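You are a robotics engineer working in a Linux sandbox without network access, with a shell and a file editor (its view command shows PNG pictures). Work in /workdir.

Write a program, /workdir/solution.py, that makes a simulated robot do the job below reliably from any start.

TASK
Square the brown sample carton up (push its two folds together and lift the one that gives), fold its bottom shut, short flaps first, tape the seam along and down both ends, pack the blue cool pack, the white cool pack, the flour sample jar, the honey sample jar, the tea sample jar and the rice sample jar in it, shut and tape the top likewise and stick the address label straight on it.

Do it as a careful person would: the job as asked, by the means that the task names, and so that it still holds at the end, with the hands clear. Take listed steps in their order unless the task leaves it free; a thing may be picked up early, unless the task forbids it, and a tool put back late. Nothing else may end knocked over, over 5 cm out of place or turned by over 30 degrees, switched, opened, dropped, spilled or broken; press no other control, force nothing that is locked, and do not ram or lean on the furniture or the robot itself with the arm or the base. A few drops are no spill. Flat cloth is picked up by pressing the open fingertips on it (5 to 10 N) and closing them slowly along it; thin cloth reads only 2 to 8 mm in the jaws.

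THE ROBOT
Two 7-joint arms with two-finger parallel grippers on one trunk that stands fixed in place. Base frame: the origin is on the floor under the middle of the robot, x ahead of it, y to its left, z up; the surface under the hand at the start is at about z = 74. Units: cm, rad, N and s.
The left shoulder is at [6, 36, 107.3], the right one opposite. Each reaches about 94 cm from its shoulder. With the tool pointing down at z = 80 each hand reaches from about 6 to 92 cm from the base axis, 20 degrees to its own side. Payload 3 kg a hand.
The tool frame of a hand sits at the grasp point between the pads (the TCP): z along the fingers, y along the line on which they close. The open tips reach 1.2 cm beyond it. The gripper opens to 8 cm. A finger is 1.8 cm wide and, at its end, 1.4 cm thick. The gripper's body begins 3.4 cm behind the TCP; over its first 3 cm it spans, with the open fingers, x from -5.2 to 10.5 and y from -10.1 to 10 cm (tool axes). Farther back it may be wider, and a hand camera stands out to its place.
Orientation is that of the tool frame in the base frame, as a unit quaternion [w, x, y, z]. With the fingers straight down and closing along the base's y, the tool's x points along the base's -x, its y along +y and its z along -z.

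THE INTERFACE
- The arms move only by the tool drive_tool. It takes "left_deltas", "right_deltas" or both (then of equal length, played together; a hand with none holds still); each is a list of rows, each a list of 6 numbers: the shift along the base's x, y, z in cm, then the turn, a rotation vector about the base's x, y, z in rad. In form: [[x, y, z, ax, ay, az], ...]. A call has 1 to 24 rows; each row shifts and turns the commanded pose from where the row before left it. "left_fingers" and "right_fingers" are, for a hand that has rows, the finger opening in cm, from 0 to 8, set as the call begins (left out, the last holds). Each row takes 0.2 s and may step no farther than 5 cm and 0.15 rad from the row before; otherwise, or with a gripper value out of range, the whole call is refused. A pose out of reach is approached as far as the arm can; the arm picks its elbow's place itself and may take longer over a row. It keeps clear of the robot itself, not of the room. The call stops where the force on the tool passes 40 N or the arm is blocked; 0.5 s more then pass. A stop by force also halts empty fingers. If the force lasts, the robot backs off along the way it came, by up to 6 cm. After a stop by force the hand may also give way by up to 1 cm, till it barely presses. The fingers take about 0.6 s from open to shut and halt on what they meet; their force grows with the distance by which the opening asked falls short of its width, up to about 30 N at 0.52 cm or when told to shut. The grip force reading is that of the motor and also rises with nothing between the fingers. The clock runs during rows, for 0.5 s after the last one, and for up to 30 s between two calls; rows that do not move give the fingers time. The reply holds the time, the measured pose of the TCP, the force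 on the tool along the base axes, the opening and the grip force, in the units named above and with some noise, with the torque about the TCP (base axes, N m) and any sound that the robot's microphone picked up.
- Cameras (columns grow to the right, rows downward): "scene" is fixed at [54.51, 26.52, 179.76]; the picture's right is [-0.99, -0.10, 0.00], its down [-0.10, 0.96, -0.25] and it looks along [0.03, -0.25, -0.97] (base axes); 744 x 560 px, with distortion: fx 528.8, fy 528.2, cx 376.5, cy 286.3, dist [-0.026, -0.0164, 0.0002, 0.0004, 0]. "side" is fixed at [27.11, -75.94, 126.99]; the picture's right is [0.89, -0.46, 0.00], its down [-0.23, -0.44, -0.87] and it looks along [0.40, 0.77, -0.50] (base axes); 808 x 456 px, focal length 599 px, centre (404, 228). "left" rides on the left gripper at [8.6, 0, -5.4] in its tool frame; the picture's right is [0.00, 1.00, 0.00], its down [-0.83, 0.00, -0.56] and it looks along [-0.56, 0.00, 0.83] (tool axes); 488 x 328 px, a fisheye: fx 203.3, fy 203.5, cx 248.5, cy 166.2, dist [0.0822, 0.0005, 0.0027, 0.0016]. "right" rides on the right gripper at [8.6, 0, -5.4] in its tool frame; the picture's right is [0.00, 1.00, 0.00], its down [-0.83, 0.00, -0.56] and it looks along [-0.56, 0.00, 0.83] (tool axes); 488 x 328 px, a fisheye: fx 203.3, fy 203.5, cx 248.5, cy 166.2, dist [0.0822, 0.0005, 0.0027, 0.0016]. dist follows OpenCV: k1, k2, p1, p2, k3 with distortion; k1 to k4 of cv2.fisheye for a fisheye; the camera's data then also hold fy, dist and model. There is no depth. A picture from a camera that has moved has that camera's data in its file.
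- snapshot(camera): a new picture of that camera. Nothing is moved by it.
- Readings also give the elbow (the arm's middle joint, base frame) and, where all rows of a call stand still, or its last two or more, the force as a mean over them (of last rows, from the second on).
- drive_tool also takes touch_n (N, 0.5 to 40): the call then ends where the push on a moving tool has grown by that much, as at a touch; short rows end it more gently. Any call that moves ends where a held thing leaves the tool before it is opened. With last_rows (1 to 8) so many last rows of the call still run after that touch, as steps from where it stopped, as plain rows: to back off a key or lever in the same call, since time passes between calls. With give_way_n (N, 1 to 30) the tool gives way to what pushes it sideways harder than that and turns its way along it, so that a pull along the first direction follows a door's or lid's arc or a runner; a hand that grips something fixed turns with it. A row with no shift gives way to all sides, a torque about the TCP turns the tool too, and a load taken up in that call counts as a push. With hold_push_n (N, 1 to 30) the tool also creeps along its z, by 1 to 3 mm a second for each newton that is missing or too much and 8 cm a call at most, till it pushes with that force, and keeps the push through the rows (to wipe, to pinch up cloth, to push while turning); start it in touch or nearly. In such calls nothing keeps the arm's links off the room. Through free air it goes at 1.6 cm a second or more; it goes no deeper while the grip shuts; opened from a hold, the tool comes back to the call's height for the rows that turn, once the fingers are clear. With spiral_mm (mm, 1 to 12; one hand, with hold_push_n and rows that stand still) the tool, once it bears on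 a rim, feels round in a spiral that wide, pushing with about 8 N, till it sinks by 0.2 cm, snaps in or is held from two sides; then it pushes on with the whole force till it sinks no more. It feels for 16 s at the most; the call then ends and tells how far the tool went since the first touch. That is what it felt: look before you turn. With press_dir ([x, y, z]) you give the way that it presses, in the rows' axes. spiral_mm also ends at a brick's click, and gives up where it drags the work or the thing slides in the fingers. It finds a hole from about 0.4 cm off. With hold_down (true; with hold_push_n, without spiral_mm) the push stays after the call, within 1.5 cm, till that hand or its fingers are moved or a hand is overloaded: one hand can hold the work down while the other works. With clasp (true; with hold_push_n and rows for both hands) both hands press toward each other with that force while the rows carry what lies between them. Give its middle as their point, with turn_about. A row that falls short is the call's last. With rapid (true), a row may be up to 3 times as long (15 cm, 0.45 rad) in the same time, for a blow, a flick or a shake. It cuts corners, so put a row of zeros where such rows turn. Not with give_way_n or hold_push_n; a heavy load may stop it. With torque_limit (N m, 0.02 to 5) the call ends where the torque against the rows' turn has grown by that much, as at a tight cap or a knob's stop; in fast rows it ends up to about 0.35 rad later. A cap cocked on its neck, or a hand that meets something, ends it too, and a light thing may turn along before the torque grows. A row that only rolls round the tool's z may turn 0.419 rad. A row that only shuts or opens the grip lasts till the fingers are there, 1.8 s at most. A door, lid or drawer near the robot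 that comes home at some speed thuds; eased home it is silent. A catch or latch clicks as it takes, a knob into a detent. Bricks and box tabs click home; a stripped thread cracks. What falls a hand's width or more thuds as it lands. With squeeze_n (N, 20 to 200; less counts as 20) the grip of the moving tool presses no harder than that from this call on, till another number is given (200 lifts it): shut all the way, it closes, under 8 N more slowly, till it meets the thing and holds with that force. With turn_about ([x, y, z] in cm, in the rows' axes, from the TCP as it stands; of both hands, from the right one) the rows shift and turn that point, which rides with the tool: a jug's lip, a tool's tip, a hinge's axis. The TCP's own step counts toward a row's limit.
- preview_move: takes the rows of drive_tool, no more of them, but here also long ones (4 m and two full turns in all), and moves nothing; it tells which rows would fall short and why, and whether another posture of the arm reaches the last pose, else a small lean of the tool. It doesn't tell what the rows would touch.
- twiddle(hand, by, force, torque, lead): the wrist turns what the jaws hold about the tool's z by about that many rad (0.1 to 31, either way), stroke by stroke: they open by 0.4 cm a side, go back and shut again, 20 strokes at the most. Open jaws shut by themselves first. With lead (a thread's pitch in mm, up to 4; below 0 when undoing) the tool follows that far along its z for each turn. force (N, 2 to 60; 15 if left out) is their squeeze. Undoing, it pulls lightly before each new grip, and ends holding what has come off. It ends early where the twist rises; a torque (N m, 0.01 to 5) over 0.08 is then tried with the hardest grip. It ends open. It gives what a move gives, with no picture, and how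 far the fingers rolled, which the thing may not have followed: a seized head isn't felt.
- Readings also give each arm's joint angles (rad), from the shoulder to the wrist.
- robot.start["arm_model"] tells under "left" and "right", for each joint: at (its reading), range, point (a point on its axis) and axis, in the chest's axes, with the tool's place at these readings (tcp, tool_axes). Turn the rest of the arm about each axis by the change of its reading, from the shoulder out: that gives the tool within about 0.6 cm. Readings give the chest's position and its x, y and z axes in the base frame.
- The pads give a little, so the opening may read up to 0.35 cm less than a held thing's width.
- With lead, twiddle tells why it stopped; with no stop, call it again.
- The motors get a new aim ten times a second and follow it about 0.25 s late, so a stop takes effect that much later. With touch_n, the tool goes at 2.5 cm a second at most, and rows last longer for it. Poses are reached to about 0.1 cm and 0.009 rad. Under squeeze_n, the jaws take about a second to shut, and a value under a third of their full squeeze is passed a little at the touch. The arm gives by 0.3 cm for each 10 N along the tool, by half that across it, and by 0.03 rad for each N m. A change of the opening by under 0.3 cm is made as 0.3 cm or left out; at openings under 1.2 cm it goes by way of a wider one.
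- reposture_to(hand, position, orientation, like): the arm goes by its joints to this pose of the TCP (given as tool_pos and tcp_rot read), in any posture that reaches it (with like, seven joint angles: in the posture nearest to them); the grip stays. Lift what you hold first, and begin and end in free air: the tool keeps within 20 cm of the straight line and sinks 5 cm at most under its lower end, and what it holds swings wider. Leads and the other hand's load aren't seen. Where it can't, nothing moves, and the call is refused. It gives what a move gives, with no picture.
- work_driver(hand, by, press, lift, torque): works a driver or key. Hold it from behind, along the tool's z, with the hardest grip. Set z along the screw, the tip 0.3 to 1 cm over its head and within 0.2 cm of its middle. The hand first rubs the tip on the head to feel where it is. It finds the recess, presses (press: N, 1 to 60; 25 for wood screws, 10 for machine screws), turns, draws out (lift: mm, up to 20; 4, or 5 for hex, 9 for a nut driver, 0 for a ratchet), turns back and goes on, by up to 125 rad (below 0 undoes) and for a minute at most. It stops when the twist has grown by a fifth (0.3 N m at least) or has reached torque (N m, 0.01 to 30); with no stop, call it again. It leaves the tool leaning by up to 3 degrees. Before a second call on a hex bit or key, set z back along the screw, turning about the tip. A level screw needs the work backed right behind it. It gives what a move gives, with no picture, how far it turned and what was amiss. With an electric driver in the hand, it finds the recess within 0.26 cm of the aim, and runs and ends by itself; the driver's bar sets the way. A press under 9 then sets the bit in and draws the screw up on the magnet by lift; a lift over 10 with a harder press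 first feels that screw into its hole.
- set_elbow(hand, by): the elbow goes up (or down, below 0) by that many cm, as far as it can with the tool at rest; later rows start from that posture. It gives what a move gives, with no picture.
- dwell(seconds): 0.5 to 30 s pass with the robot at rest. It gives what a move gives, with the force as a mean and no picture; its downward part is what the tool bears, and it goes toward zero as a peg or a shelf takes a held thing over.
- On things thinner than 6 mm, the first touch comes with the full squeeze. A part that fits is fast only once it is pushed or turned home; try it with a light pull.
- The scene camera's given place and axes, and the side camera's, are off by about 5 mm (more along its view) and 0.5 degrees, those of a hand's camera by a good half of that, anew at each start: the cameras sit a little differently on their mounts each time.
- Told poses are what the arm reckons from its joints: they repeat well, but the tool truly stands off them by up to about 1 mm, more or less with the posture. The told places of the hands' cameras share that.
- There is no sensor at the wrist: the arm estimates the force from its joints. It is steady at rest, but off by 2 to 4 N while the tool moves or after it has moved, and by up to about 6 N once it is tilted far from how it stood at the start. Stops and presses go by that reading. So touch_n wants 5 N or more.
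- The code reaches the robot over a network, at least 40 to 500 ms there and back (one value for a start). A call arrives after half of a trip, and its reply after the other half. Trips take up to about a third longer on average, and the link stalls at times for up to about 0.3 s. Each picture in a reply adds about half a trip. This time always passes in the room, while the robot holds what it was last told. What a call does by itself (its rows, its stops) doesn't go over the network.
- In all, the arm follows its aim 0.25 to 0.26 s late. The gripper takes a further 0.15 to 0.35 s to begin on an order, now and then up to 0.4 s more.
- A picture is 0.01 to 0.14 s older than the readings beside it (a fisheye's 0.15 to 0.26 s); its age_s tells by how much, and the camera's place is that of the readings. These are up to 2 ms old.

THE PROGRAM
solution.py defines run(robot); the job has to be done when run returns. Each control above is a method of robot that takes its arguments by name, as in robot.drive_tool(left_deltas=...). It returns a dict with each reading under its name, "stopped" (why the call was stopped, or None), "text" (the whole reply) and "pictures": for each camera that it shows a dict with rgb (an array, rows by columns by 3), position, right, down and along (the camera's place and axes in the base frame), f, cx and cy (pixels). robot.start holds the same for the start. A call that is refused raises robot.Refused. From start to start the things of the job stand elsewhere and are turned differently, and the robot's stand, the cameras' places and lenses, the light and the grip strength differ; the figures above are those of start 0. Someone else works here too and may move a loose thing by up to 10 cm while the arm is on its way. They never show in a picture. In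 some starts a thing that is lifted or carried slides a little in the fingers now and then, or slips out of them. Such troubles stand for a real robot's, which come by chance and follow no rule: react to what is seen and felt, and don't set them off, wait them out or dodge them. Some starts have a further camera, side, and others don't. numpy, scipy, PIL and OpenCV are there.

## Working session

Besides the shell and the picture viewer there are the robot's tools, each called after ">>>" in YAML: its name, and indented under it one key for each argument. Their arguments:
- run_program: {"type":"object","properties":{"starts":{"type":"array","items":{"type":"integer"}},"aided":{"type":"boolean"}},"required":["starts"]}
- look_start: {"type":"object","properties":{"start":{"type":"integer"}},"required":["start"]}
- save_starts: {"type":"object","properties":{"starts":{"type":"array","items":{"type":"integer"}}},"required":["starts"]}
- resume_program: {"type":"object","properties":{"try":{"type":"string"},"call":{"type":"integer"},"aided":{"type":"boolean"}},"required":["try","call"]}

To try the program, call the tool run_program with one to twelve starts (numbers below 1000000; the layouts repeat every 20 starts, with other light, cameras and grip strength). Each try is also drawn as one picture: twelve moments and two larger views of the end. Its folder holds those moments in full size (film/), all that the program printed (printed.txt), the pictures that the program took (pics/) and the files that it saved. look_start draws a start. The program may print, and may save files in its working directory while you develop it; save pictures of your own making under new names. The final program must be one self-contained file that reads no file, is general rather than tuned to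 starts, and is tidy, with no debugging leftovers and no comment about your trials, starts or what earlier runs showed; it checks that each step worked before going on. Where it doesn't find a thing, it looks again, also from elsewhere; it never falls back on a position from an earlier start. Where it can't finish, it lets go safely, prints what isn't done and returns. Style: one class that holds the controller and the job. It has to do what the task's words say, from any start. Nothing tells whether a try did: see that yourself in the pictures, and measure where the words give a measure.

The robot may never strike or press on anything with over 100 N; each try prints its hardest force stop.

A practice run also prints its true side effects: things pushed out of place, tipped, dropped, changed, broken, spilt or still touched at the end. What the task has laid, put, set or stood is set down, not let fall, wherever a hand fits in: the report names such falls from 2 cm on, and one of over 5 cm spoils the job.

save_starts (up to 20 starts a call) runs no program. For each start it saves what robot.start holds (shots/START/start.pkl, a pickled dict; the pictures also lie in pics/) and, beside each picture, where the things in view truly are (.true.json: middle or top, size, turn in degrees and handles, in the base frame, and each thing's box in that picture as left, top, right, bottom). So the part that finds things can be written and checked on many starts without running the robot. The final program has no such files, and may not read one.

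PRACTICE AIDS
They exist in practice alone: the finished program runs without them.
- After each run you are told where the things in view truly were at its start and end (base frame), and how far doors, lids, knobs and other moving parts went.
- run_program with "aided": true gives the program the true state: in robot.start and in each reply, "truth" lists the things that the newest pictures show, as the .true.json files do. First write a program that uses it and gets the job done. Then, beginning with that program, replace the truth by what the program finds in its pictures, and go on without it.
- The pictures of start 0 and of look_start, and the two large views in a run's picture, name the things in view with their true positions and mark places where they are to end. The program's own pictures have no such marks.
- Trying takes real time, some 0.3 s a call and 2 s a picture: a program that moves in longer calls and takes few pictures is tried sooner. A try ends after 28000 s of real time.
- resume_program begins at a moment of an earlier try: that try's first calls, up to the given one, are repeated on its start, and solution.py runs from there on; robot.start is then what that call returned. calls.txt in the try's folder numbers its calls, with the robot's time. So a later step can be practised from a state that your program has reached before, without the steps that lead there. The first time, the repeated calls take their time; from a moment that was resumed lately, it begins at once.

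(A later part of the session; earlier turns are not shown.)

```bash
cd /workdir/dev; cat src/40_pack.py src/50_label.py src/60_job.py src/80_dev.py src/89_run.py
```

```text
    # ------------------------------------------------------------------ packing

    def carton_body(self):
        return placed(block(LONG + .5, SHORT + .5, TABLE, 93), vec(*self.middle[:2], self.yaw))

    def obstacles(self, but):
        """The corners of the wall and of all that stands on the table."""
        bodies = [placed(BODIES[name], place) for name, place in self.places.items() if name != but]
        bodies.append(block(120, 5, TABLE, 200) + (self.wall + 4.5) * Y)
        return bodies if self.middle is None else bodies + [self.carton_body()]

    @staticmethod
    def room(points, bodies):
        """How far points stay, sideways, from the bodies that reach up to them."""
        least = 9.
        for body in bodies:
            outline = cv2.convexHull(body[:, :2].astype(np.float32))
            for x, y, _ in points[points[:, 2] < body[:, 2].max() + .5]:
                least = min(least, -cv2.pointPolygonTest(outline, (x, y), True))
        return least

    @staticmethod
    def underside(p, axes, width):
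        """Points on the fingers and on the underside of the hand."""
        fingers = [(x, side * (width / 2 + out), z) for x in (-1, 1) for side in (-1, 1)
                   for out, z in ((0, 1.2), (1.4, 1.2), (1.9, -1), (2.6, -2.5))]
        return np.vstack([fingers, PALM]) @ axes.T + p

    @staticmethod
    def spins(x, y):
        """The headings of the camera that the left wrist allows over a place."""
        return bearing(vec(x - 6, y - 36)) + np.arange(-10, 286, 5.)

    def best_grasp(self, name, place, spin, pitch):
        """The grasp with the most room round the hand: its merit, its place, the camera's heading and the opening."""
        x, y, long_way = place
        ways, bodies, options = self.spins(x, y), self.obstacles(but=name), []
        if 'pack' in name:
            ways = [way for way in long_way + np.arange(-360, 541, 180) if ways[0] <= way <= ways[-1]]
        for way in ways:
            p = vec(x, y, 77.8) if 'jar' in name else vec(x, y, 76.1) + .9 * heading(way)
            for width in (7.4, 6.4):
                room = self.room(self.underside(p, leaning(heading(way), pitch, heading(way)), width), bodies)
                options.append((min(room, 1.6) + .3 * (width - 7.4) - abs(way - spin) / 900, p, way, width))
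        return max(options, key=lambda option: option[0])

    def best_drag(self, name, spin, pitch):
        """The shift of a pack, and the camera's heading for it, that makes the most room for a grasp."""
        place, bodies, options = self.places[name], self.obstacles(but=name), []
        outline = placed(vec(*[(x, y, TABLE) for x in np.linspace(-4.25, 4.25, 5) for y in (-2.5, 0, 2.5)]), place)
        hands = {way: self.underside(vec(*place[:2], 77.6), frame(-Z, heading(way)), 1.5)
                 for way in self.spins(*place[:2])[::3]}
        for shift in (length * heading(angle) for length in (2, 4, 6, 8) for angle in range(0, 360, 20)):
            x, y, _ = place + shift
            if self.edge + 4 < x < 80:
                free = {way: min(self.room(hand + part * shift, bodies) for part in (0, .5, 1))
                        for way, hand in hands.items()}
                way = max(free, key=free.get)
                room = min(free[way], *(self.room(outline + part * shift, bodies) + 1 for part in (.5, 1)),
                           self.best_grasp(name, place + shift, spin, pitch)[0])
                options.append((room - np.linalg.norm(shift) / 40, shift, way))
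        return max(options, key=lambda option: option[0])

    def drag(self, hand, top, shift, width):
        """Slides a flat thing along the table under the fingertips."""
        self.go(hand, (top + 8 * Z, None), (top + 2 * Z, None), (None, None), width=width)
        rest = self.force(hand)
        self.go(hand, (top + 1.4 * Z, None), (None, None), step=.5)
        if not self.press(hand, -Z, 10, 1, rest=rest):
            raise Trouble('there is nothing to slide under the fingers')
        self.shift(hand, shift, step=.8)
        self.shift(hand, 8 * Z, step=2)

    def pick(self, name, spin, pitch):
        """Takes a jar or a pack with the left hand."""
        drags = 0
        for _ in range(8):
            _, planned, first, width = self.best_grasp(name, self.places[name], spin, pitch)
            self.carry('left', planned, first, pitch)
            self.go('left', (vec(*planned[:2], 94), None), (None, None), (None, None), width=8)
            chart = self.look('left')
            seen = [other for other, *_ in PACKING if other in self.places and self.spot(other, chart)]
            if name not in seen:
                self.search(name)
                continue
            room, p, way, width = self.best_grasp(name, self.places[name], spin, pitch)
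            self.note('grasp', room, p, way, width)
            if room < .7 and 'pack' in name and drags < 2:
                drags += 1
                _, shift, way = self.best_drag(name, spin, pitch)
                self.carry('left', self.places[name] * (1, 1, 0), way)
                self.drag('left', vec(*self.places[name][:2], 76.4), shift, 1.5)
                self.places[name] = self.places[name] + shift
            elif np.linalg.norm(p - planned) < 4:
                if abs(way - first) > 20:
                    self.carry('left', p, way, pitch)
                self.go('left', (vec(*p[:2], 94), leaning(heading(way), pitch, heading(way))), (p + 5.5 * Z, None),
                        width=width)
                landed = self.go('left', (p, None), step=.5, touch_n=10)
                if not landed and abs(self.grip('left', 0) - (4.5 if 'jar' in name else 4.95)) < .35:
                    return
                self.grip('left', width)
        raise Trouble(f'the {name} was not grasped')

    def stow(self, name, lane, spot, shove):
        """Sets a thing down at a spot in a lane of the carton, and shoves it on till its rim stands at shove.

        The hand only just fits in. It leans away from the robot, which keeps the wrist off the flaps.
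        """
        spin, pitch = self.yaw - 90 * lane, 6 * lane
        low = 78.75 if 'jar' in name else 77.3

        def inside(along, z, entering=False):
            lateral = (3.7 if lane > 0 else -2.4) - .7 * lane * entering
            lean = rot(self.across, np.interp(along, [1.8, 2.5], [0, -10]))
            return self.at(along, lateral, z), lean @ leaning(heading(spin), pitch, heading(spin))

        for _ in range(5):
            self.pick(name, spin, min(pitch, 0))
            width = self.width('left')
            try:
                self.shift('left', 3 * Z, step=1.5)
                self.carry('left', inside(0, HIGH, True)[0], spin, pitch)
                self.go('left', inside(0, 100, True), inside(0, 85, True), inside(0, 83), inside(spot, low + 2), step=2)
                self.go('left', inside(spot, low), step=.7)
                break
            except Slip:
                self.places[name] = vec(*self.pose('left')[0][:2], self.places[name][2])
                self.wait(2)
        else:
            raise Trouble(f'the {name} keeps slipping')
        del self.places[name]
        self.grip('left', width + 1.1)
        if shove:
            behind = -1.75 if shove > 0 else 2.5
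            self.go('left', inside(spot, 81.5), step=2)
            self.go('left', inside(0, 81.5), inside(behind, 81.5), (None, None), width=0, step=1)
            self.go('left', inside(behind, min(low, 78.1)), step=1)
            opening = float(np.clip(2 * (abs(shove) - 2.6), 0, 8))
            self.go('left', inside(shove - np.sign(shove) * (opening / 2 + 1.4), min(low, 78.1)), step=.5)
            if opening:
                self.grip('left', opening)
            self.go('left', inside(0, min(low, 78.1)), (None, None), width=max(opening - 1.5, 0))
            spot = 0
        self.go('left', inside(spot, 82), inside(0, 83), inside(0, 86, True), inside(0, 100, True), step=3)

    def pack(self):
        self.retire('left')
        self.swivel(self.work_place, WORK)
        self.retire('right')
        for name, *spot in PACKING:
            self.stow(name, *spot)

    # ------------------------------------------------------------------ labelling

    def take_label(self):
        """Pinches the label's free end, lifting it meanwhile, and peels it off the feeder."""
        x, y, yaw = self.find('label', 'left', 102)
        way = heading(yaw)
        axes = leaning(-way, 52, heading(yaw + 90))
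        fingers = axes[:, 2]
        p = vec(x, y, 81.5) - 3.05 * way - 1.2 * fingers
        self.swing('left', p - 5 * fingers + 12 * Z, axes, like=[0, .5, .4, 2.3, -2.3, .7, 1])
        self.go('left', (p - 5 * fingers, axes), (p - 3 * fingers, axes), width=4)
        self.go('left', (p, axes), step=1)
        self.go('left', (p + 1.4 * Z, axes), *[(None, None)] * 4, step=.7, width=0)
        self.shift('left', 2 * Z - way, step=.4)
        self.shift('left', 15 * Z - 5 * way, step=1)

    def lay_label(self):
        """Sets the label's far end on the carton and lowers the rest till it sticks, then draws the fingers off."""
        axes = leaning(-self.along, 45, self.across)

        def holding(along, height):
            return self.at(along, 4.2, self.level + height) - 1.2 * axes[:, 2], axes

        self.go('left', holding(-.1, 14), holding(-.1, 9), step=3, turn=.1)
        self.go('left', holding(-.6, 7.5), holding(-2.2, 6), holding(-3.1, 4.5), holding(-3.6, 3.2), holding(-3.8, 2.6),
                step=.4)
        self.grip('left', 1.5)
        self.go('left', holding(-6.8, 4), step=.3)
        self.go('left', holding(-8, 12))

    def rub_label(self):
        """Presses the label on with the fingertips, spot by spot; a stroke would drag the carton along."""
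        axes = frame(-Z, -self.along)

        def dab(along, height):
            return self.at(along, 4.2, self.level + 1.2 + height), axes

        self.go('left', dab(0, 8), dab(0, 1), (None, None), width=1)
        rest = self.force('left')
        self.go('left', dab(0, .1), (None, None), step=.5)
        if not self.press('left', -Z, 12, 1.2, rest=rest):
            raise Trouble('the label is not under the fingers')
        depth = self.aim['left'][0][2] - dab(0, 0)[0][2]
        for width in (1, 4.4):
            self.go('left', dab(0, 1), (None, None), width=width)
            self.go('left', *[dab(along, height) for along in (2.6, 4.8, .4, -1.8, -4)
                              for height in (1, 1, .3, depth, depth, depth, depth, .3, 1)])
    # ------------------------------------------------------------------ the job

    def steps(self):
        return [
            ('survey', self.survey),
            ('park', lambda: (self.take_gun(3), self.park_gun())),
            ('square', self.square_up),
            ('stand', self.stand_up),
            ('short', lambda: self.fold_short_flaps(150)),
            ('swivel', lambda: (self.retire('left'), self.swivel(self.tape_place, TAPE))),
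            ('long', lambda: (self.fold_long_flaps(), self.retire('right'), self.hold_seam())),
            ('gun', lambda: self.take_gun(33)),
            ('tape', self.tape_seam),
            ('putgun', lambda: (self.park_gun(), self.retire('left'), self.snap('side'), self.snap('scene'))),
            ('flip', lambda: (self.retire('left', 'right'), self.turn_upright())),
            ('pack', self.pack),
            ('short2', lambda: (self.retire('left'), self.fold_short_flaps(122))),
            ('trap', lambda: (self.retire('left'), self.trap_short_flaps())),
            ('swivel2', lambda: (self.retire('left'), self.swivel(self.tape_place, TAPE))),
            ('long2', lambda: (self.fold_top_flaps(), self.retire('right'), self.hold_seam())),
            ('gun2', lambda: self.take_gun(33)),
            ('tape2', self.tape_seam),
            ('putgun2', lambda: (self.put_gun(self.gun_home), self.retire('left'), self.snap('side'), self.snap('scene'))),
            ('label', lambda: (self.retire('left', 'right'), self.take_label())),
            ('lay', self.lay_label),
            ('rub', lambda: (self.rub_label(), self.retire('left'))),
        ]

import re, pickle, base64, time, json
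np.set_printoptions(precision=2, suppress=True, linewidth=200)
_LOG = open('log.txt', 'w')
def print(*a, **k):
    _LOG.write(' '.join(str(x) for x in a) + '\n'); _LOG.flush()
ROWS = CFG.get('rows', 24)
class Dev(Packer):
    n = 0; stops = 0; stage = ''; shots = 0
    def __init__(self, robot):
        if CFG.get('state'): robot.start.setdefault('arm_model', None)
        super().__init__(robot)
    def note(self, *a):
        if a[0] == 'spot' and a[3] is not None:
            t = self.seen.get(a[1].replace('flat', 'brown sample').replace('tape', 'red tape').replace('label', 'address label'))
            if t:
                c, w = vec(*t['centre'][:2], 0), t['yaw']
                tp = {'flat carton': c + 8.5 * heading(w) + (w + 90) * Z, 'tape gun': placed(vec(3.52, 1.02, w), [*c[:2], w]), 'label': c - .75 * heading(w + 90) + (w + 90) * Z}.get(a[1], c + (w + 90) * Z)
                e = a[3] - tp; e[2] = 0 if 'jar' in a[1] else (e[2] + 90) % 180 - 90
                a = (*a[:3], a[3].round(1), 'err', e.round(1), 'BAD' if a[2] > THINGS[a[1]][0] and (np.linalg.norm(e[:2]) > 1 or abs(e[2]) > 5) else '')
        print('   note', *a)
    seen = {}; was = {}
    def T(self, name, reply=None):
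        for t in (reply or self.now).get('truth') or []:
            if t['name'].endswith(name): return t
    def brief(self):
        o = []
        for t in self.now.get('truth') or []:
            n = t['name'].replace('brown sample carton', '').strip()
            if 'moves' in t:
                k = ''.join(w[0] if w != 'back' else 'k' for w in n.split()[:2])
                if abs(t['now']) > 1.5 and k not in ('kw', 'rw') and not (self.level == TOP_UP and k[1] in 'bw'): o.append(k + f"={t['now']:.0f}")
            elif 'gun' in n and 2 < self.width('right') < 3.2 and self.now['right_gripper_force'] > 8:
                p, axes = self.pose('right'); o.append(f"G{((vec(*t['centre']) - p) @ axes).round(1).tolist()}t{t['tilt']}")
            elif n == '': o.append(f"C{t['centre']}y{t['yaw']:.0f}t{t['tilt']}")
        return ' '.join(sorted(o))
    def call(self, name, **args):
        if self.n - self.base > CFG.get('budget', 900) or self.stops > 5: raise SystemExit('budget')
        q0 = np.array(self.now['left_joint angles']); r = super().call(name, **args); self.n += 1
        for t in r.get('truth') or []: self.seen[t['name']] = t
        if name != 'snapshot':
            hands = [self.pose(h)[0] for h in HANDS if .02 < self.width(h) < 5.2 and r[h + '_gripper_force'] > 8]
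            for t in r.get('truth') or []:
                if 'centre' in t and 'moves' not in t and not re.search('wall|flap|inside', t['name']) and ('carton' not in t['name'] or self.stage in ('survey', 'park')):
                    c = vec(*t['centre']); o = self.was.get(t['name'])
                    held = any(np.linalg.norm(h - c) < 14 for h in hands)
                    if o is not None and not held and (np.linalg.norm(c - o[0]) > .45 or abs(t.get('tilt', 0) - o[1]) > 10):
                        print('   MOVED', t['name'], o[0], '->', c, 'yaw', t['yaw'], 'tilt', t.get('tilt'))
                    if o is None or not held: self.was[t['name']] = (c, t.get('tilt', 0))
        self.stops += 'passed its limit' in str(r.get('stopped')) or 'blocked' in str(r.get('stopped'))
        if name == 'snapshot':
            self.shots += 1
            pickle.dump({'pic': r['pictures'][args['camera']], 'read': {k: v for k, v in self.now.items() if k != 'pictures'}, 'truth': r.get('truth'), 'box': (self.middle, self.yaw, self.level)},
                        open(f"{self.n:03d}_{self.stage}_{args['camera']}.pkl", 'wb'))
            return r
        out = f"[{self.n}] {r['t']:.0f}s {self.stage}"
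        for h in HANDS:
            if h + '_deltas' in args or name != 'drive_tool':
                q = np.array(r[h + '_joint angles']); rg = np.array(self.robot.start['arm_model'][h]['range']) if 'arm_model' in self.robot.start else None
                mg = np.minimum(q - LO, HI - q)
                out += f" {h[0].upper()}{self.pose(h)[0].round(1).tolist()} F{self.force(h).round(0).astype(int).tolist()} w{self.width(h):.1f}"
                if r[h + '_gripper_force'] > 8: out += f"g{r[h + '_gripper_force']:.0f}"
                if h == 'left':
                    gap = min(self.wall - self.arm(h, q + k * (q0 - q))[2] for k in (np.linspace(0, .9, 10) if name == 'reposture_to' else [0]))
                    if gap < 2.5: out += f" elb{gap:.1f}"
                if mg.min() < .2: out += f" !q{mg.argmin() + 1}:{q[mg.argmin()]:.2f}"
        out += ' ' + self.brief()
        for line in r['text'].split('\n'):
            if line and not line.startswith(('t:', 'left_', 'right_', 'chest', 'left joints allow', 'right joints allow', 'stops so far')): out += ' | ' + line[:170]
        print(out.replace(', ', ',').replace('heard: ', '~'))
        return r
    def snap(self, camera):
        try: return self.call('snapshot', camera=camera)
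        except self.robot.Refused: return self.call('snapshot', camera='scene')
    def true_box(self):
        t = self.T('inside')
        if t and self.middle is not None:
            d = vec(*t['top']) - self.at(0, 0, 0); print('   box off', np.round([d @ self.along, d @ self.across, (t['yaw'] - self.yaw + 90) % 180 - 90], 1), self.middle[:2])
    def run(self):
        self.base = 0; first = None
        if CFG.get('state'):
            st = pickle.loads(base64.b64decode(CFG['state'])); self.__dict__.update(st); self.base = self.n; first = st['stage']
        try:
            for name, step in self.steps():
                if first and name != first: continue
                first = None; self.stage = name
                st = {k: v for k, v in self.__dict__.items() if k not in ('robot', 'now', 'base')}
                pickle.dump(st, open(f'state_{name}.pkl', 'wb'))
                print(f'== {name} at call {self.n}', 'qL', np.round(self.now['left_joint angles'], 1), 'qR', np.round(self.now['right_joint angles'], 1))
                step()
                self.true_box()
                if name == CFG.get('until'): break
        except Trouble as e:
            print('TROUBLE', e)
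        except Exception:
            import traceback; print(traceback.format_exc())
        self.stage = 'end'; self.snap('side')
LO = np.array([-2.86, -1.73, -2.86, .1, -2.86, -.58, -3.65]); HI = np.array([2.86, 1.73, 2.86, 3.04, 2.86, 3.12, 2.08])
def run(robot):
    Dev(robot).run()
```

```bash
cd /workdir/dev; ./b notruth rows=12 budget=1200; cat sm; cat lf
```

```text
#!/usr/bin/env python3
"""summary of the last N runs: ./sm N [regex]"""
import sys,glob,re
ds=sorted(glob.glob('/workdir/runs/*/'))[-int(sys.argv[1]):]; pat=sys.argv[2] if len(sys.argv)>2 else r'stopped|leant|of reach|thud|crack|BAD|TROUBLE|Error|MOVED|note (check)|elb|!q[^4]'
for d in ds:
    L=open(d+'log.txt').read().split('\n'); st=[l.split()[1] for l in L if l.startswith('==')]
    off=[max(abs(float(x)) for x in re.findall(r'-?[\d.]+',l.split(']')[0])[:2]) for l in L if 'box off' in l][1:]
    print('##',d.split('/')[-2],'last',st[-1] if st else None,'maxoff',max(off,default=0))
    stage=''
    for i,l in enumerate(L):
        if l.startswith('=='): stage=l.split()[1]
        f=[int(x) for m in re.findall(r' F\[([-\d,]+)\]',l) for x in m.split(',')]
        if l.startswith('   MOVED') and (stage in ('swivel2','lay') or stage=='pack' and re.search(r'-> \[ *\d+\.\d* +-(1|2|3)\d.*tilt \d$',l)): continue
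        if stage=='flip': l=re.sub(r'!q5:2.[67]','',l)
        if 'note gauge' in l and max(abs(float(x)) for x in re.findall(r'-?[\d.]+(?:e-?\d+)?',l.split(']')[0]))>1.5: print('  ',stage,l[:60])
        if 'MOVED red' in l and stage in ('park','putgun2'): continue
        if re.search(pat,l) or (f and max(map(abs,f))>30):
            l=re.sub(r' (fb|kb|lb|rb)=\d+| lw=\d+| C\[.*?t\d+|; the commanded.*|sample |cool ','',l); l=re.sub(r'(\.\d\d)\d+',r'\1',l)
            print('  ',(stage+' ' if l.startswith(' ') else '')+re.sub(' +',' ',l)[:170])
#!/bin/bash
# ./lf RUN STAGE [width]: the log of one stage
d=$(ls -d /workdir/runs/$1* | tail -1); sed -n "/^== $2 /,/^== /p" $d/log.txt | sed -E 's/ (fb|kb|lb|rb|lw)=90//g; s/^\[([0-9]+)\] [0-9]+s [a-z0-9]+/\1/; s/(\.[0-9]{2})[0-9]+/\1/g; s/; the commanded.*//' | cut -c1-${3:-150}
```

>>> run_program:
  starts: [3,4,5,7,8,10]
  aided: true

```text
start 3: the program ran to its end; ended at 290 s after 173 calls; force stops 0; side effects: out carton front bottom is still touched; out gun is still touched; picture: runs/054_start3/film.png
truly, at the start (base frame, cm): brown sample carton middle [51.5, -12.4, 74.2], turned -85.0 degrees; blue cool pack middle [37.8, 26.5, 75.2], turned -98.0 degrees; brown sample carton inside top [47.0, -12.7, 82.8], turned -85.0 degrees; white cool pack middle [56.4, 29.9, 75.2], turned -107.0 degrees; flour sample jar middle [41.9, 7.2, 76.0], turned -113.0 degrees; honey sample jar middle [41.5, 15.2, 76.0], turned 114.0 degrees; tea sample jar middle [50.7, 9.7, 76.0], turned -150.0 degrees; rice sample jar middle [37.1, 36.2, 76.0], turned 87.0 degrees; address label middle [61.5, 14.2, 81.5], turned -95.0 degrees; brown sample carton left wall middle [51.2, -8.9, 74.9], turned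 to 2.0 degrees (shut 90.0, open 0.0); brown sample carton left bottom flap middle [42.2, -9.6, 74.9], turned to 0.0 degrees (shut 90.0, open 0.0); brown sample carton front bottom flap middle [42.1, -13.1, 74.2], turned to 0.0 degrees (shut 90.0, open 0.0); brown sample carton left top flap middle [60.2, -8.1, 74.9], turned to 0.0 degrees (shut 90.0, open 0.0); brown sample carton front top flap middle [60.8, -11.6, 74.2], turned to 0.0 degrees (shut 90.0, open 0.0); label feeder middle [64.1, 14.0, 77.7], turned -95.0 degrees; brown sample carton back wall middle [52.9, -29.3, 75.2], turned to 178.0 degrees (shut 90.0, open 0.0)
truly, at the end (base frame, cm): brown sample carton middle [54.3, -11.9, 87.6], turned -159.0 degrees; blue cool pack middle [37.8, 26.5, 75.2], turned -98.0 degrees; brown sample carton inside top [57.4, -20.0, 92.1], turned -159.0 degrees; white cool pack middle [56.4, 29.9, 75.2], turned -107.0 degrees; flour sample jar middle [41.9, 7.2, 76.0], turned -113.0 degrees; honey sample jar middle [41.5, 15.2, 76.0], turned 114.0 degrees; tea sample jar middle [50.7, 9.7, 76.0], turned -150.0 degrees; rice sample jar middle [37.1, 36.2, 76.0], turned 87.0 degrees; address label middle [61.5, 14.2, 81.5], turned -95.0 degrees; brown sample carton front bottom flap middle [55.9, -15.9, 92.7], turned to 90.0 degrees (shut 90.0, open 0.0); red tape gun middle [65.5, -16.7, 108.4], turned 20.0 degrees; brown sample carton right bottom flap middle [49.9, -23.0, 92.3], turned to 89.7 degrees (shut 90.0, open 0.0); brown sample carton left bottom flap middle [64.5, -17.2, 92.3], turned to 89.7 degrees (shut 90.0, open 0.0); brown sample carton back bottom flap middle [58.5, -24.2, 92.7], turned to 90.0 degrees (shut 90.0, open 0.0); brown sample carton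 right wall middle [45.8, -24.4, 87.6], turned to 88.4 degrees (shut 90.0, open 0.0); brown sample carton left wall middle [68.6, -15.8, 87.6], turned to 88.4 degrees (shut 90.0, open 0.0)
truly, parts that move: brown sample carton left wall turns from 90 (shut) to 0 (open) degrees: 2 at the start, 2 to 135 on the way, 88.4 at the end; brown sample carton left bottom flap turns from 90 (shut) to 0 (open) degrees: 0 at the start, 0 to 144.4 on the way, 89.7 at the end; brown sample carton front bottom flap turns from 90 (shut) to 0 (open) degrees: 0 at the start, 0 to 90.3 on the way, 90 at the end; brown sample carton left top flap turns from 90 (shut) to 0 (open) degrees: 0 at the start, 0 to 0 on the way, -0 at the end; brown sample carton front top flap turns from 90 (shut) to 0 (open) degrees: 0 at the start, 0 to 1.1 on the way, 0.4 at the end; brown sample carton back wall turns from 90 (shut) to 0 (open) degrees: 178 at the start, 45 to 178 on the way, 91.6 at the end; brown sample carton right bottom flap turns from 90 (shut) to 0 (open) degrees: -0 at the start, -0 to 145.8 on the way, 89.7 at the end; brown sample carton right wall turns from 90 (shut) to 0 (open) degrees: 2 at the start, 2 to 135 on the way, 88.4 at the end

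start 4: the program ran to its end; ended at 904 s after 531 calls; force stops 1, the hardest at 40 N; side effects: none; picture: runs/054_start4/film.png
truly, at the start (base frame, cm): brown sample carton middle [60.2, -4.5, 74.2], turned -111.0 degrees; blue cool pack middle [44.9, 25.4, 75.2], turned 62.0 degrees; brown sample carton inside top [56.0, -2.9, 82.8], turned -111.0 degrees; white cool pack middle [58.5, 39.0, 75.2], turned 32.0 degrees; flour sample jar middle [43.5, 8.2, 76.0], turned 131.0 degrees; honey sample jar middle [42.5, 41.1, 76.0], turned -32.0 degrees; tea sample jar middle [54.7, 15.8, 76.0], turned -158.0 degrees; rice sample jar middle [57.2, 25.0, 76.0], turned -59.0 degrees; address label middle [70.1, 21.8, 81.5], turned -89.0 degrees; brown sample carton left bottom flap middle [53.1, 2.0, 74.9], turned to 0.0 degrees (shut 90.0, open 0.0); brown sample carton front bottom flap middle [51.5, -1.1, 74.2], turned to 0.0 degrees (shut 90.0, open 0.0); brown sample carton left wall middle [61.5, -1.2, 74.9], turned to 2.0 degrees (shut 90.0, open 0.0); brown sample carton back bottom flap middle [45.3, -17.0, 75.2], turned to 0.0 degrees (shut 90.0, open 0.0); brown sample carton back wall middle [54.1, -20.3, 75.2], turned to 178.0 degrees (shut 90.0, open 0.0); brown sample carton right bottom flap middle [44.4, -20.4, 74.5], turned to -0.0 degrees (shut 90.0, open 0.0); brown sample carton left top flap middle [69.9, -4.5, 74.9], turned to 0.0 degrees (shut 90.0, open 0.0)
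truly, at the end (base frame, cm): brown sample carton middle [52.6, -12.2, 79.2], turned 20.0 degrees; address label middle [53.9, -15.6, 84.5], turned -69.0 degrees; brown sample carton front top flap middle [54.1, -16.2, 84.3], turned to 90.2 degrees (shut 90.0, open 0.0); brown sample carton left top flap middle [48.3, -23.0, 83.9], turned to 89.9 degrees (shut 90.0, open 0.0); brown sample carton back top flap middle [57.3, -24.3, 84.3], turned to 90.0 degrees (shut 90.0, open 0.0); brown sample carton right top flap middle [63.1, -17.6, 83.9], turned to 89.9 degrees (shut 90.0, open 0.0); brown sample carton front bottom flap middle [54.1, -16.2, 74.2], turned to 90.0 degrees (shut 90.0, open 0.0); brown sample carton left wall middle [44.3, -24.5, 79.2], turned to 89.4 degrees (shut 90.0, open 0.0); brown sample carton back wall middle [58.8, -28.4, 79.2], turned to 90.6 degrees (shut 90.0, open 0.0); brown sample carton right wall middle [67.2, -16.0, 79.2], turned to 89.4 degrees (shut 90.0, open 0.0); leaflet middle [87.0, -9.5, 87.3], turned -108.0 degrees; red tape gun middle [67.2, -48.8, 76.9], turned 22.0 degrees; label feeder middle [72.7, 21.9, 77.7], turned -89.0 degrees
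truly, parts that move: brown sample carton left bottom flap turns from 90 (shut) to 0 (open) degrees: 0 at the start, 0 to 143.7 on the way, 89.7 at the end; brown sample carton front bottom flap turns from 90 (shut) to 0 (open) degrees: 0 at the start, 0 to 90.3 on the way, 90 at the end; brown sample carton left wall turns from 90 (shut) to 0 (open) degrees: 2 at the start, 2 to 134.2 on the way, 89.4 at the end; brown sample carton back bottom flap turns from 90 (shut) to 0 (open) degrees: 0 at the start, 0 to 90.3 on the way, 90 at the end; brown sample carton back wall turns from 90 (shut) to 0 (open) degrees: 178 at the start, 45.8 to 178 on the way, 90.6 at the end; brown sample carton right bottom flap turns from 90 (shut) to 0 (open) degrees: -0 at the start, -0 to 145.9 on the way, 89.8 at the end; brown sample carton left top flap turns from 90 (shut) to 0 (open) degrees: 0 at the start, -2 to 116.1 on the way, 89.9 at the end; brown sample carton right wall turns from 90 (shut) to 0 (open) degrees: 2 at the start, 2 to 134.2 on the way, 89.4 at the end

start 5: the program ran to its end; ended at 927 s after 529 calls; force stops 0; side effects: none; picture: runs/054_start5/film.png
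truly, at the start (base frame, cm): brown sample carton middle [62.2, -9.3, 74.2], turned -99.0 degrees; blue cool pack middle [43.1, 29.0, 75.2], turned 154.0 degrees; brown sample carton inside top [57.8, -8.6, 82.8], turned -99.0 degrees; white cool pack middle [59.5, 38.8, 75.2], turned 142.0 degrees; flour sample jar middle [43.6, 9.7, 76.0], turned -117.0 degrees; honey sample jar middle [73.2, 26.4, 76.0], turned -91.0 degrees; tea sample jar middle [51.5, 10.1, 76.0], turned 105.0 degrees; rice sample jar middle [60.0, 23.6, 76.0], turned -81.0 degrees; address label middle [67.8, 15.6, 81.5], turned -90.0 degrees; brown sample carton front top flap middle [71.5, -10.8, 74.2], turned to 0.0 degrees (shut 90.0, open 0.0); brown sample carton left top flap middle [71.6, -7.3, 74.9], turned to 0.0 degrees (shut 90.0, open 0.0); brown sample carton left wall middle [62.8, -5.8, 74.9], turned to 2.0 degrees (shut 90.0, open 0.0); brown sample carton back top flap middle [68.8, -27.6, 75.2], turned to 0.0 degrees (shut 90.0, open 0.0); brown sample carton back wall middle [59.5, -26.1, 75.2], turned to 178.0 degrees (shut 90.0, open 0.0); brown sample carton left bottom flap middle [53.9, -4.4, 74.9], turned to 0.0 degrees (shut 90.0, open 0.0); brown sample carton front bottom flap middle [52.9, -7.8, 74.2], turned to 0.0 degrees (shut 90.0, open 0.0)
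truly, at the end (base frame, cm): brown sample carton middle [53.8, -12.3, 79.2], turned 20.0 degrees; address label middle [55.5, -16.0, 84.5], turned -70.0 degrees; red tape gun middle [53.6, -57.0, 76.9], turned 9.0 degrees; brown sample carton left top flap middle [49.7, -22.9, 83.9], turned to 89.9 degrees (shut 90.0, open 0.0); brown sample carton back top flap middle [59.0, -24.3, 84.3], turned to 90.0 degrees (shut 90.0, open 0.0); brown sample carton back wall middle [60.5, -28.3, 79.2], turned to 92.2 degrees (shut 90.0, open 0.0); brown sample carton left wall middle [45.7, -24.6, 79.2], turned to 87.8 degrees (shut 90.0, open 0.0); brown sample carton front top flap middle [55.3, -16.3, 84.3], turned to 90.1 degrees (shut 90.0, open 0.0); label feeder middle [70.4, 15.6, 77.7], turned -90.0 degrees; brown sample carton right top flap middle [64.6, -17.7, 83.9], turned to 89.9 degrees (shut 90.0, open 0.0); brown sample carton back bottom flap middle [59.0, -24.3, 74.2], turned to 90.0 degrees (shut 90.0, open 0.0)
truly, parts that move: brown sample carton front top flap turns from 90 (shut) to 0 (open) degrees: 0 at the start, -0.2 to 90.3 on the way, 90.1 at the end; brown sample carton left top flap turns from 90 (shut) to 0 (open) degrees: 0 at the start, -2.1 to 116.7 on the way, 89.9 at the end; brown sample carton left wall turns from 90 (shut) to 0 (open) degrees: 2 at the start, 2 to 115.2 on the way, 87.8 at the end; brown sample carton back top flap turns from 90 (shut) to 0 (open) degrees: 0 at the start, -6.3 to 90.3 on the way, 90 at the end; brown sample carton back wall turns from 90 (shut) to 0 (open) degrees: 178 at the start, 50 to 178 on the way, 92.2 at the end; brown sample carton left bottom flap turns from 90 (shut) to 0 (open) degrees: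 0 at the start, 0 to 149.3 on the way, 89.8 at the end; brown sample carton front bottom flap turns from 90 (shut) to 0 (open) degrees: 0 at the start, 0 to 90.3 on the way, 90 at the end; brown sample carton right bottom flap turns from 90 (shut) to 0 (open) degrees: -0 at the start, -0 to 144.7 on the way, 89.8 at the end

start 7: the program ran to its end; ended at 252 s after 148 calls; force stops 0; side effects: out carton back bottom is still touched; out carton front bottom is still touched; out gun is still touched; picture: runs/054_start7/film.png
truly, at the start (base frame, cm): brown sample carton middle [64.0, -8.5, 74.2], turned -90.0 degrees; blue cool pack middle [54.0, 27.0, 75.2], turned -87.0 degrees; brown sample carton inside top [59.5, -8.5, 82.8], turned -90.0 degrees; white cool pack middle [67.1, 31.7, 75.2], turned -27.0 degrees; flour sample jar middle [52.2, 7.4, 76.0], turned 173.0 degrees; honey sample jar middle [63.2, 21.1, 76.0], turned -79.0 degrees; tea sample jar middle [47.6, 34.2, 76.0], turned -93.0 degrees; rice sample jar middle [74.1, 6.7, 76.0], turned 87.0 degrees; address label middle [77.0, 16.5, 81.5], turned -90.0 degrees; brown sample carton left bottom flap middle [55.0, -5.0, 74.9], turned to 0.0 degrees (shut 90.0, open 0.0); brown sample carton front bottom flap middle [54.6, -8.5, 74.2], turned to 0.0 degrees (shut 90.0, open 0.0); label feeder middle [79.6, 16.5, 77.7], turned -90.0 degrees; brown sample carton left wall middle [64.0, -5.0, 74.9], turned to 2.0 degrees (shut 90.0, open 0.0); brown sample carton back bottom flap middle [54.6, -25.5, 75.2], turned to 0.0 degrees (shut 90.0, open 0.0); brown sample carton right bottom flap middle [55.0, -29.0, 74.5], turned to -0.0 degrees (shut 90.0, open 0.0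)
truly, at the end (base frame, cm): brown sample carton middle [55.5, -12.0, 87.6], turned -160.0 degrees; blue cool pack middle [54.0, 27.0, 75.2], turned -87.0 degrees; brown sample carton inside top [58.5, -20.2, 92.1], turned -160.0 degrees; white cool pack middle [67.1, 31.7, 75.2], turned -27.0 degrees; flour sample jar middle [51.5, 7.8, 76.0], turned 177.0 degrees; honey sample jar middle [63.2, 21.1, 76.0], turned -79.0 degrees; tea sample jar middle [47.6, 34.2, 76.0], turned -93.0 degrees; rice sample jar middle [74.1, 6.7, 76.0], turned 87.0 degrees; address label middle [77.0, 16.5, 81.5], turned -90.0 degrees; brown sample carton right bottom flap middle [51.1, -22.9, 92.3], turned to 90.0 degrees (shut 90.0, open 0.0); red tape gun middle [70.0, -48.1, 110.3], turned -20.0 degrees; brown sample carton right wall middle [47.0, -24.4, 87.6], turned to 89.5 degrees (shut 90.0, open 0.0); brown sample carton back bottom flap middle [59.9, -24.3, 92.7], turned to 90.3 degrees (shut 90.0, open 0.0); brown sample carton front bottom flap middle [57.0, -16.1, 92.7], turned to 90.3 degrees (shut 90.0, open 0.0); brown sample carton back wall middle [61.4, -28.4, 87.6], turned to 90.5 degrees (shut 90.0, open 0.0); brown sample carton right top flap middle [47.0, -24.4, 78.6], turned to -0.0 degrees (shut 90.0, open 0.0)
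truly, parts that move: brown sample carton left bottom flap turns from 90 (shut) to 0 (open) degrees: 0 at the start, 0 to 144.9 on the way, 90 at the end; brown sample carton front bottom flap turns from 90 (shut) to 0 (open) degrees: 0 at the start, 0 to 90.3 on the way, 90.3 at the end; brown sample carton left wall turns from 90 (shut) to 0 (open) degrees: 2 at the start, 2 to 134.8 on the way, 89.5 at the end; brown sample carton back bottom flap turns from 90 (shut) to 0 (open) degrees: 0 at the start, 0 to 90.3 on the way, 90.3 at the end; brown sample carton right bottom flap turns from 90 (shut) to 0 (open) degrees: -0 at the start, -0 to 148 on the way, 90 at the end; brown sample carton right wall turns from 90 (shut) to 0 (open) degrees: 2 at the start, 2 to 134.8 on the way, 89.5 at the end; brown sample carton back wall turns from 90 (shut) to 0 (open) degrees: 178 at the start, 45.2 to 178 on the way, 90.5 at the end; brown sample carton back top flap turns from 90 (shut) to 0 (open) degrees: 0 at the start, 0 to 0.1 on the way, 0.1 at the end

start 8: the program ran to its end; ended at 33 s after 23 calls; force stops 0; side effects: none; picture: runs/054_start8/film.png
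truly, at the start (base frame, cm): brown sample carton middle [56.0, -2.4, 74.2], turned -74.0 degrees; blue cool pack middle [47.9, 17.7, 75.2], turned 35.0 degrees; brown sample carton inside top [51.7, -3.6, 82.8], turned -74.0 degrees; white cool pack middle [56.0, 32.0, 75.2], turned -94.0 degrees; flour sample jar middle [71.2, 33.1, 76.0], turned -133.0 degrees; honey sample jar middle [59.3, 19.8, 76.0], turned 86.0 degrees; tea sample jar middle [47.0, 32.5, 76.0], turned 23.0 degrees; rice sample jar middle [53.3, 40.5, 76.0], turned -62.0 degrees; address label middle [71.5, 16.5, 81.5], turned -65.0 degrees; brown sample carton back wall middle [60.6, -18.7, 75.2], turned to 178.0 degrees (shut 90.0, open 0.0); brown sample carton back top flap middle [69.6, -16.2, 75.2], turned to 0.0 degrees (shut 90.0, open 0.0); brown sample carton right wall middle [61.6, -22.1, 74.5], turned to 2.0 degrees (shut 90.0, open 0.0); brown sample carton back bottom flap middle [51.6, -21.3, 75.2], turned to 0.0 degrees (shut 90.0, open 0.0); brown sample carton front top flap middle [65.0, 0.2, 74.2], turned to 0.0 degrees (shut 90.0, open 0.0); brown sample carton left wall middle [55.0, 1.0, 74.9], turned to 2.0 degrees (shut 90.0, open 0.0); brown sample carton left top flap middle [63.6, 3.4, 74.9], turned to 0.0 degrees (shut 90.0, open 0.0)
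truly, at the end (base frame, cm): brown sample carton middle [56.0, -2.4, 74.2], turned -74.0 degrees; blue cool pack middle [47.9, 17.7, 75.2], turned 35.0 degrees; brown sample carton inside top [51.7, -3.6, 82.8], turned -74.0 degrees; white cool pack middle [56.0, 32.0, 75.2], turned -94.0 degrees; flour sample jar middle [71.2, 33.1, 76.0], turned -133.0 degrees; honey sample jar middle [59.3, 19.8, 76.0], turned 86.0 degrees; tea sample jar middle [47.0, 32.5, 76.0], turned 23.0 degrees; rice sample jar middle [53.3, 40.5, 76.0], turned -62.0 degrees; address label middle [71.5, 16.5, 81.5], turned -65.0 degrees; red tape gun middle [63.7, -44.7, 76.9], turned 32.0 degrees; brown sample carton right bottom flap middle [52.9, -24.6, 74.5], turned to -0.0 degrees (shut 90.0, open 0.0); brown sample carton right wall middle [61.6, -22.1, 74.5], turned to 2.0 degrees (shut 90.0, open 0.0); brown sample carton back bottom flap middle [51.6, -21.3, 75.2], turned to 0.0 degrees (shut 90.0, open 0.0); brown sample carton back wall middle [60.6, -18.7, 75.2], turned to 178.0 degrees (shut 90.0, open 0.0); brown sample carton back top flap middle [69.6, -16.2, 75.2], turned to 0.0 degrees (shut 90.0, open 0.0); label feeder middle [73.8, 17.6, 77.7], turned -65.0 degrees
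truly, parts that move: brown sample carton back wall turns from 90 (shut) to 0 (open) degrees: 178 at the start, 178 to 178 on the way, 178 at the end; brown sample carton back top flap turns from 90 (shut) to 0 (open) degrees: 0 at the start, 0 to 0 on the way, 0 at the end; brown sample carton right wall turns from 90 (shut) to 0 (open) degrees: 2 at the start, 2 to 2 on the way, 2 at the end; brown sample carton back bottom flap turns from 90 (shut) to 0 (open) degrees: 0 at the start, 0 to 0 on the way, 0 at the end; brown sample carton front top flap turns from 90 (shut) to 0 (open) degrees: 0 at the start, 0 to 0 on the way, 0 at the end; brown sample carton left wall turns from 90 (shut) to 0 (open) degrees: 2 at the start, 2 to 2 on the way, 2 at the end; brown sample carton left top flap turns from 90 (shut) to 0 (open) degrees: 0 at the start, 0 to 0 on the way, 0 at the end; brown sample carton right bottom flap turns from 90 (shut) to 0 (open) degrees: -0 at the start, -0 to -0 on the way, -0 at the end

start 10: the program ran to its end; ended at 497 s after 309 calls; force stops 0; side effects: none; picture: runs/054_start10/film.png
truly, at the start (base frame, cm): blue cool pack middle [42.1, 32.5, 75.2], turned 62.0 degrees; brown sample carton inside top [56.6, -2.3, 82.8], turned -97.0 degrees; white cool pack middle [57.5, 37.9, 75.2], turned 21.0 degrees; flour sample jar middle [38.2, 15.4, 76.0], turned -163.0 degrees; honey sample jar middle [41.3, 24.0, 76.0], turned 158.0 degrees; tea sample jar middle [38.4, 3.3, 76.0], turned 17.0 degrees; rice sample jar middle [58.4, 23.1, 76.0], turned -74.0 degrees; address label middle [67.0, 21.5, 81.5], turned -90.0 degrees; brown sample carton back wall middle [58.9, -19.7, 75.2], turned to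 178.0 degrees (shut 90.0, open 0.0); brown sample carton back bottom flap middle [49.6, -18.6, 75.2], turned to 0.0 degrees (shut 90.0, open 0.0); brown sample carton right wall middle [58.4, -23.2, 74.5], turned to 2.0 degrees (shut 90.0, open 0.0); brown sample carton left wall middle [61.4, 0.6, 74.9], turned to 2.0 degrees (shut 90.0, open 0.0); brown sample carton front bottom flap middle [51.7, -1.7, 74.2], turned to 0.0 degrees (shut 90.0, open 0.0); brown sample carton right bottom flap middle [49.5, -22.1, 74.5], turned to -0.0 degrees (shut 90.0, open 0.0); brown sample carton back top flap middle [68.2, -20.9, 75.2], turned to 0.0 degrees (shut 90.0, open 0.0); brown sample carton left bottom flap middle [52.5, 1.7, 74.9], turned to 0.0 degrees (shut 90.0, open 0.0)
truly, at the end (base frame, cm): brown sample carton middle [45.1, -21.0, 79.3], turned 90.0 degrees; blue cool pack middle [57.0, -11.1, 75.9], turned 91.0 degrees; brown sample carton inside top [53.7, -21.0, 74.8], turned 90.0 degrees; white cool pack middle [58.7, -2.6, 75.2], turned -46.0 degrees; flour sample jar middle [38.2, 15.4, 76.0], turned -163.0 degrees; honey sample jar middle [41.3, 24.0, 76.0], turned 158.0 degrees; tea sample jar middle [38.4, 3.3, 76.0], turned 17.0 degrees; rice sample jar middle [58.4, 23.1, 76.0], turned -74.0 degrees; address label middle [67.0, 21.5, 81.5], turned -90.0 degrees; brown sample carton left top flap middle [53.7, -32.9, 88.2], turned to 0.1 degrees (shut 90.0, open 0.0); brown sample carton front top flap middle [45.1, -21.0, 88.6], turned to 0.4 degrees (shut 90.0, open 0.0); brown sample carton left wall middle [53.7, -32.9, 79.2], turned to 87.8 degrees (shut 90.0, open 0.0); brown sample carton back top flap middle [62.5, -20.4, 88.6], turned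 to -0.5 degrees (shut 90.0, open 0.0); red tape gun middle [55.6, -64.2, 76.9], turned 0.0 degrees; label feeder middle [69.6, 21.5, 77.7], turned -90.0 degrees; brown sample carton left bottom flap middle [53.5, -28.6, 74.6], turned to 89.9 degrees (shut 90.0, open 0.0)
truly, parts that move: brown sample carton back wall turns from 90 (shut) to 0 (open) degrees: 178 at the start, 48.7 to 178 on the way, 92.2 at the end; brown sample carton back bottom flap turns from 90 (shut) to 0 (open) degrees: 0 at the start, -0.1 to 90.3 on the way, 89.9 at the end; brown sample carton right wall turns from 90 (shut) to 0 (open) degrees: 2 at the start, 2 to 131.3 on the way, 87.8 at the end; brown sample carton left wall turns from 90 (shut) to 0 (open) degrees: 2 at the start, 2 to 129.6 on the way, 87.8 at the end; brown sample carton front bottom flap turns from 90 (shut) to 0 (open) degrees: 0 at the start, 0 to 90.3 on the way, 90.1 at the end; brown sample carton right bottom flap turns from 90 (shut) to 0 (open) degrees: -0 at the start, -0 to 146.3 on the way, 89.8 at the end; brown sample carton back top flap turns from 90 (shut) to 0 (open) degrees: 0 at the start, -0.5 to 1.1 on the way, -0.5 at the end; brown sample carton left bottom flap turns from 90 (shut) to 0 (open) degrees: 0 at the start, 0 to 145.6 on the way, 89.9 at the end
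```

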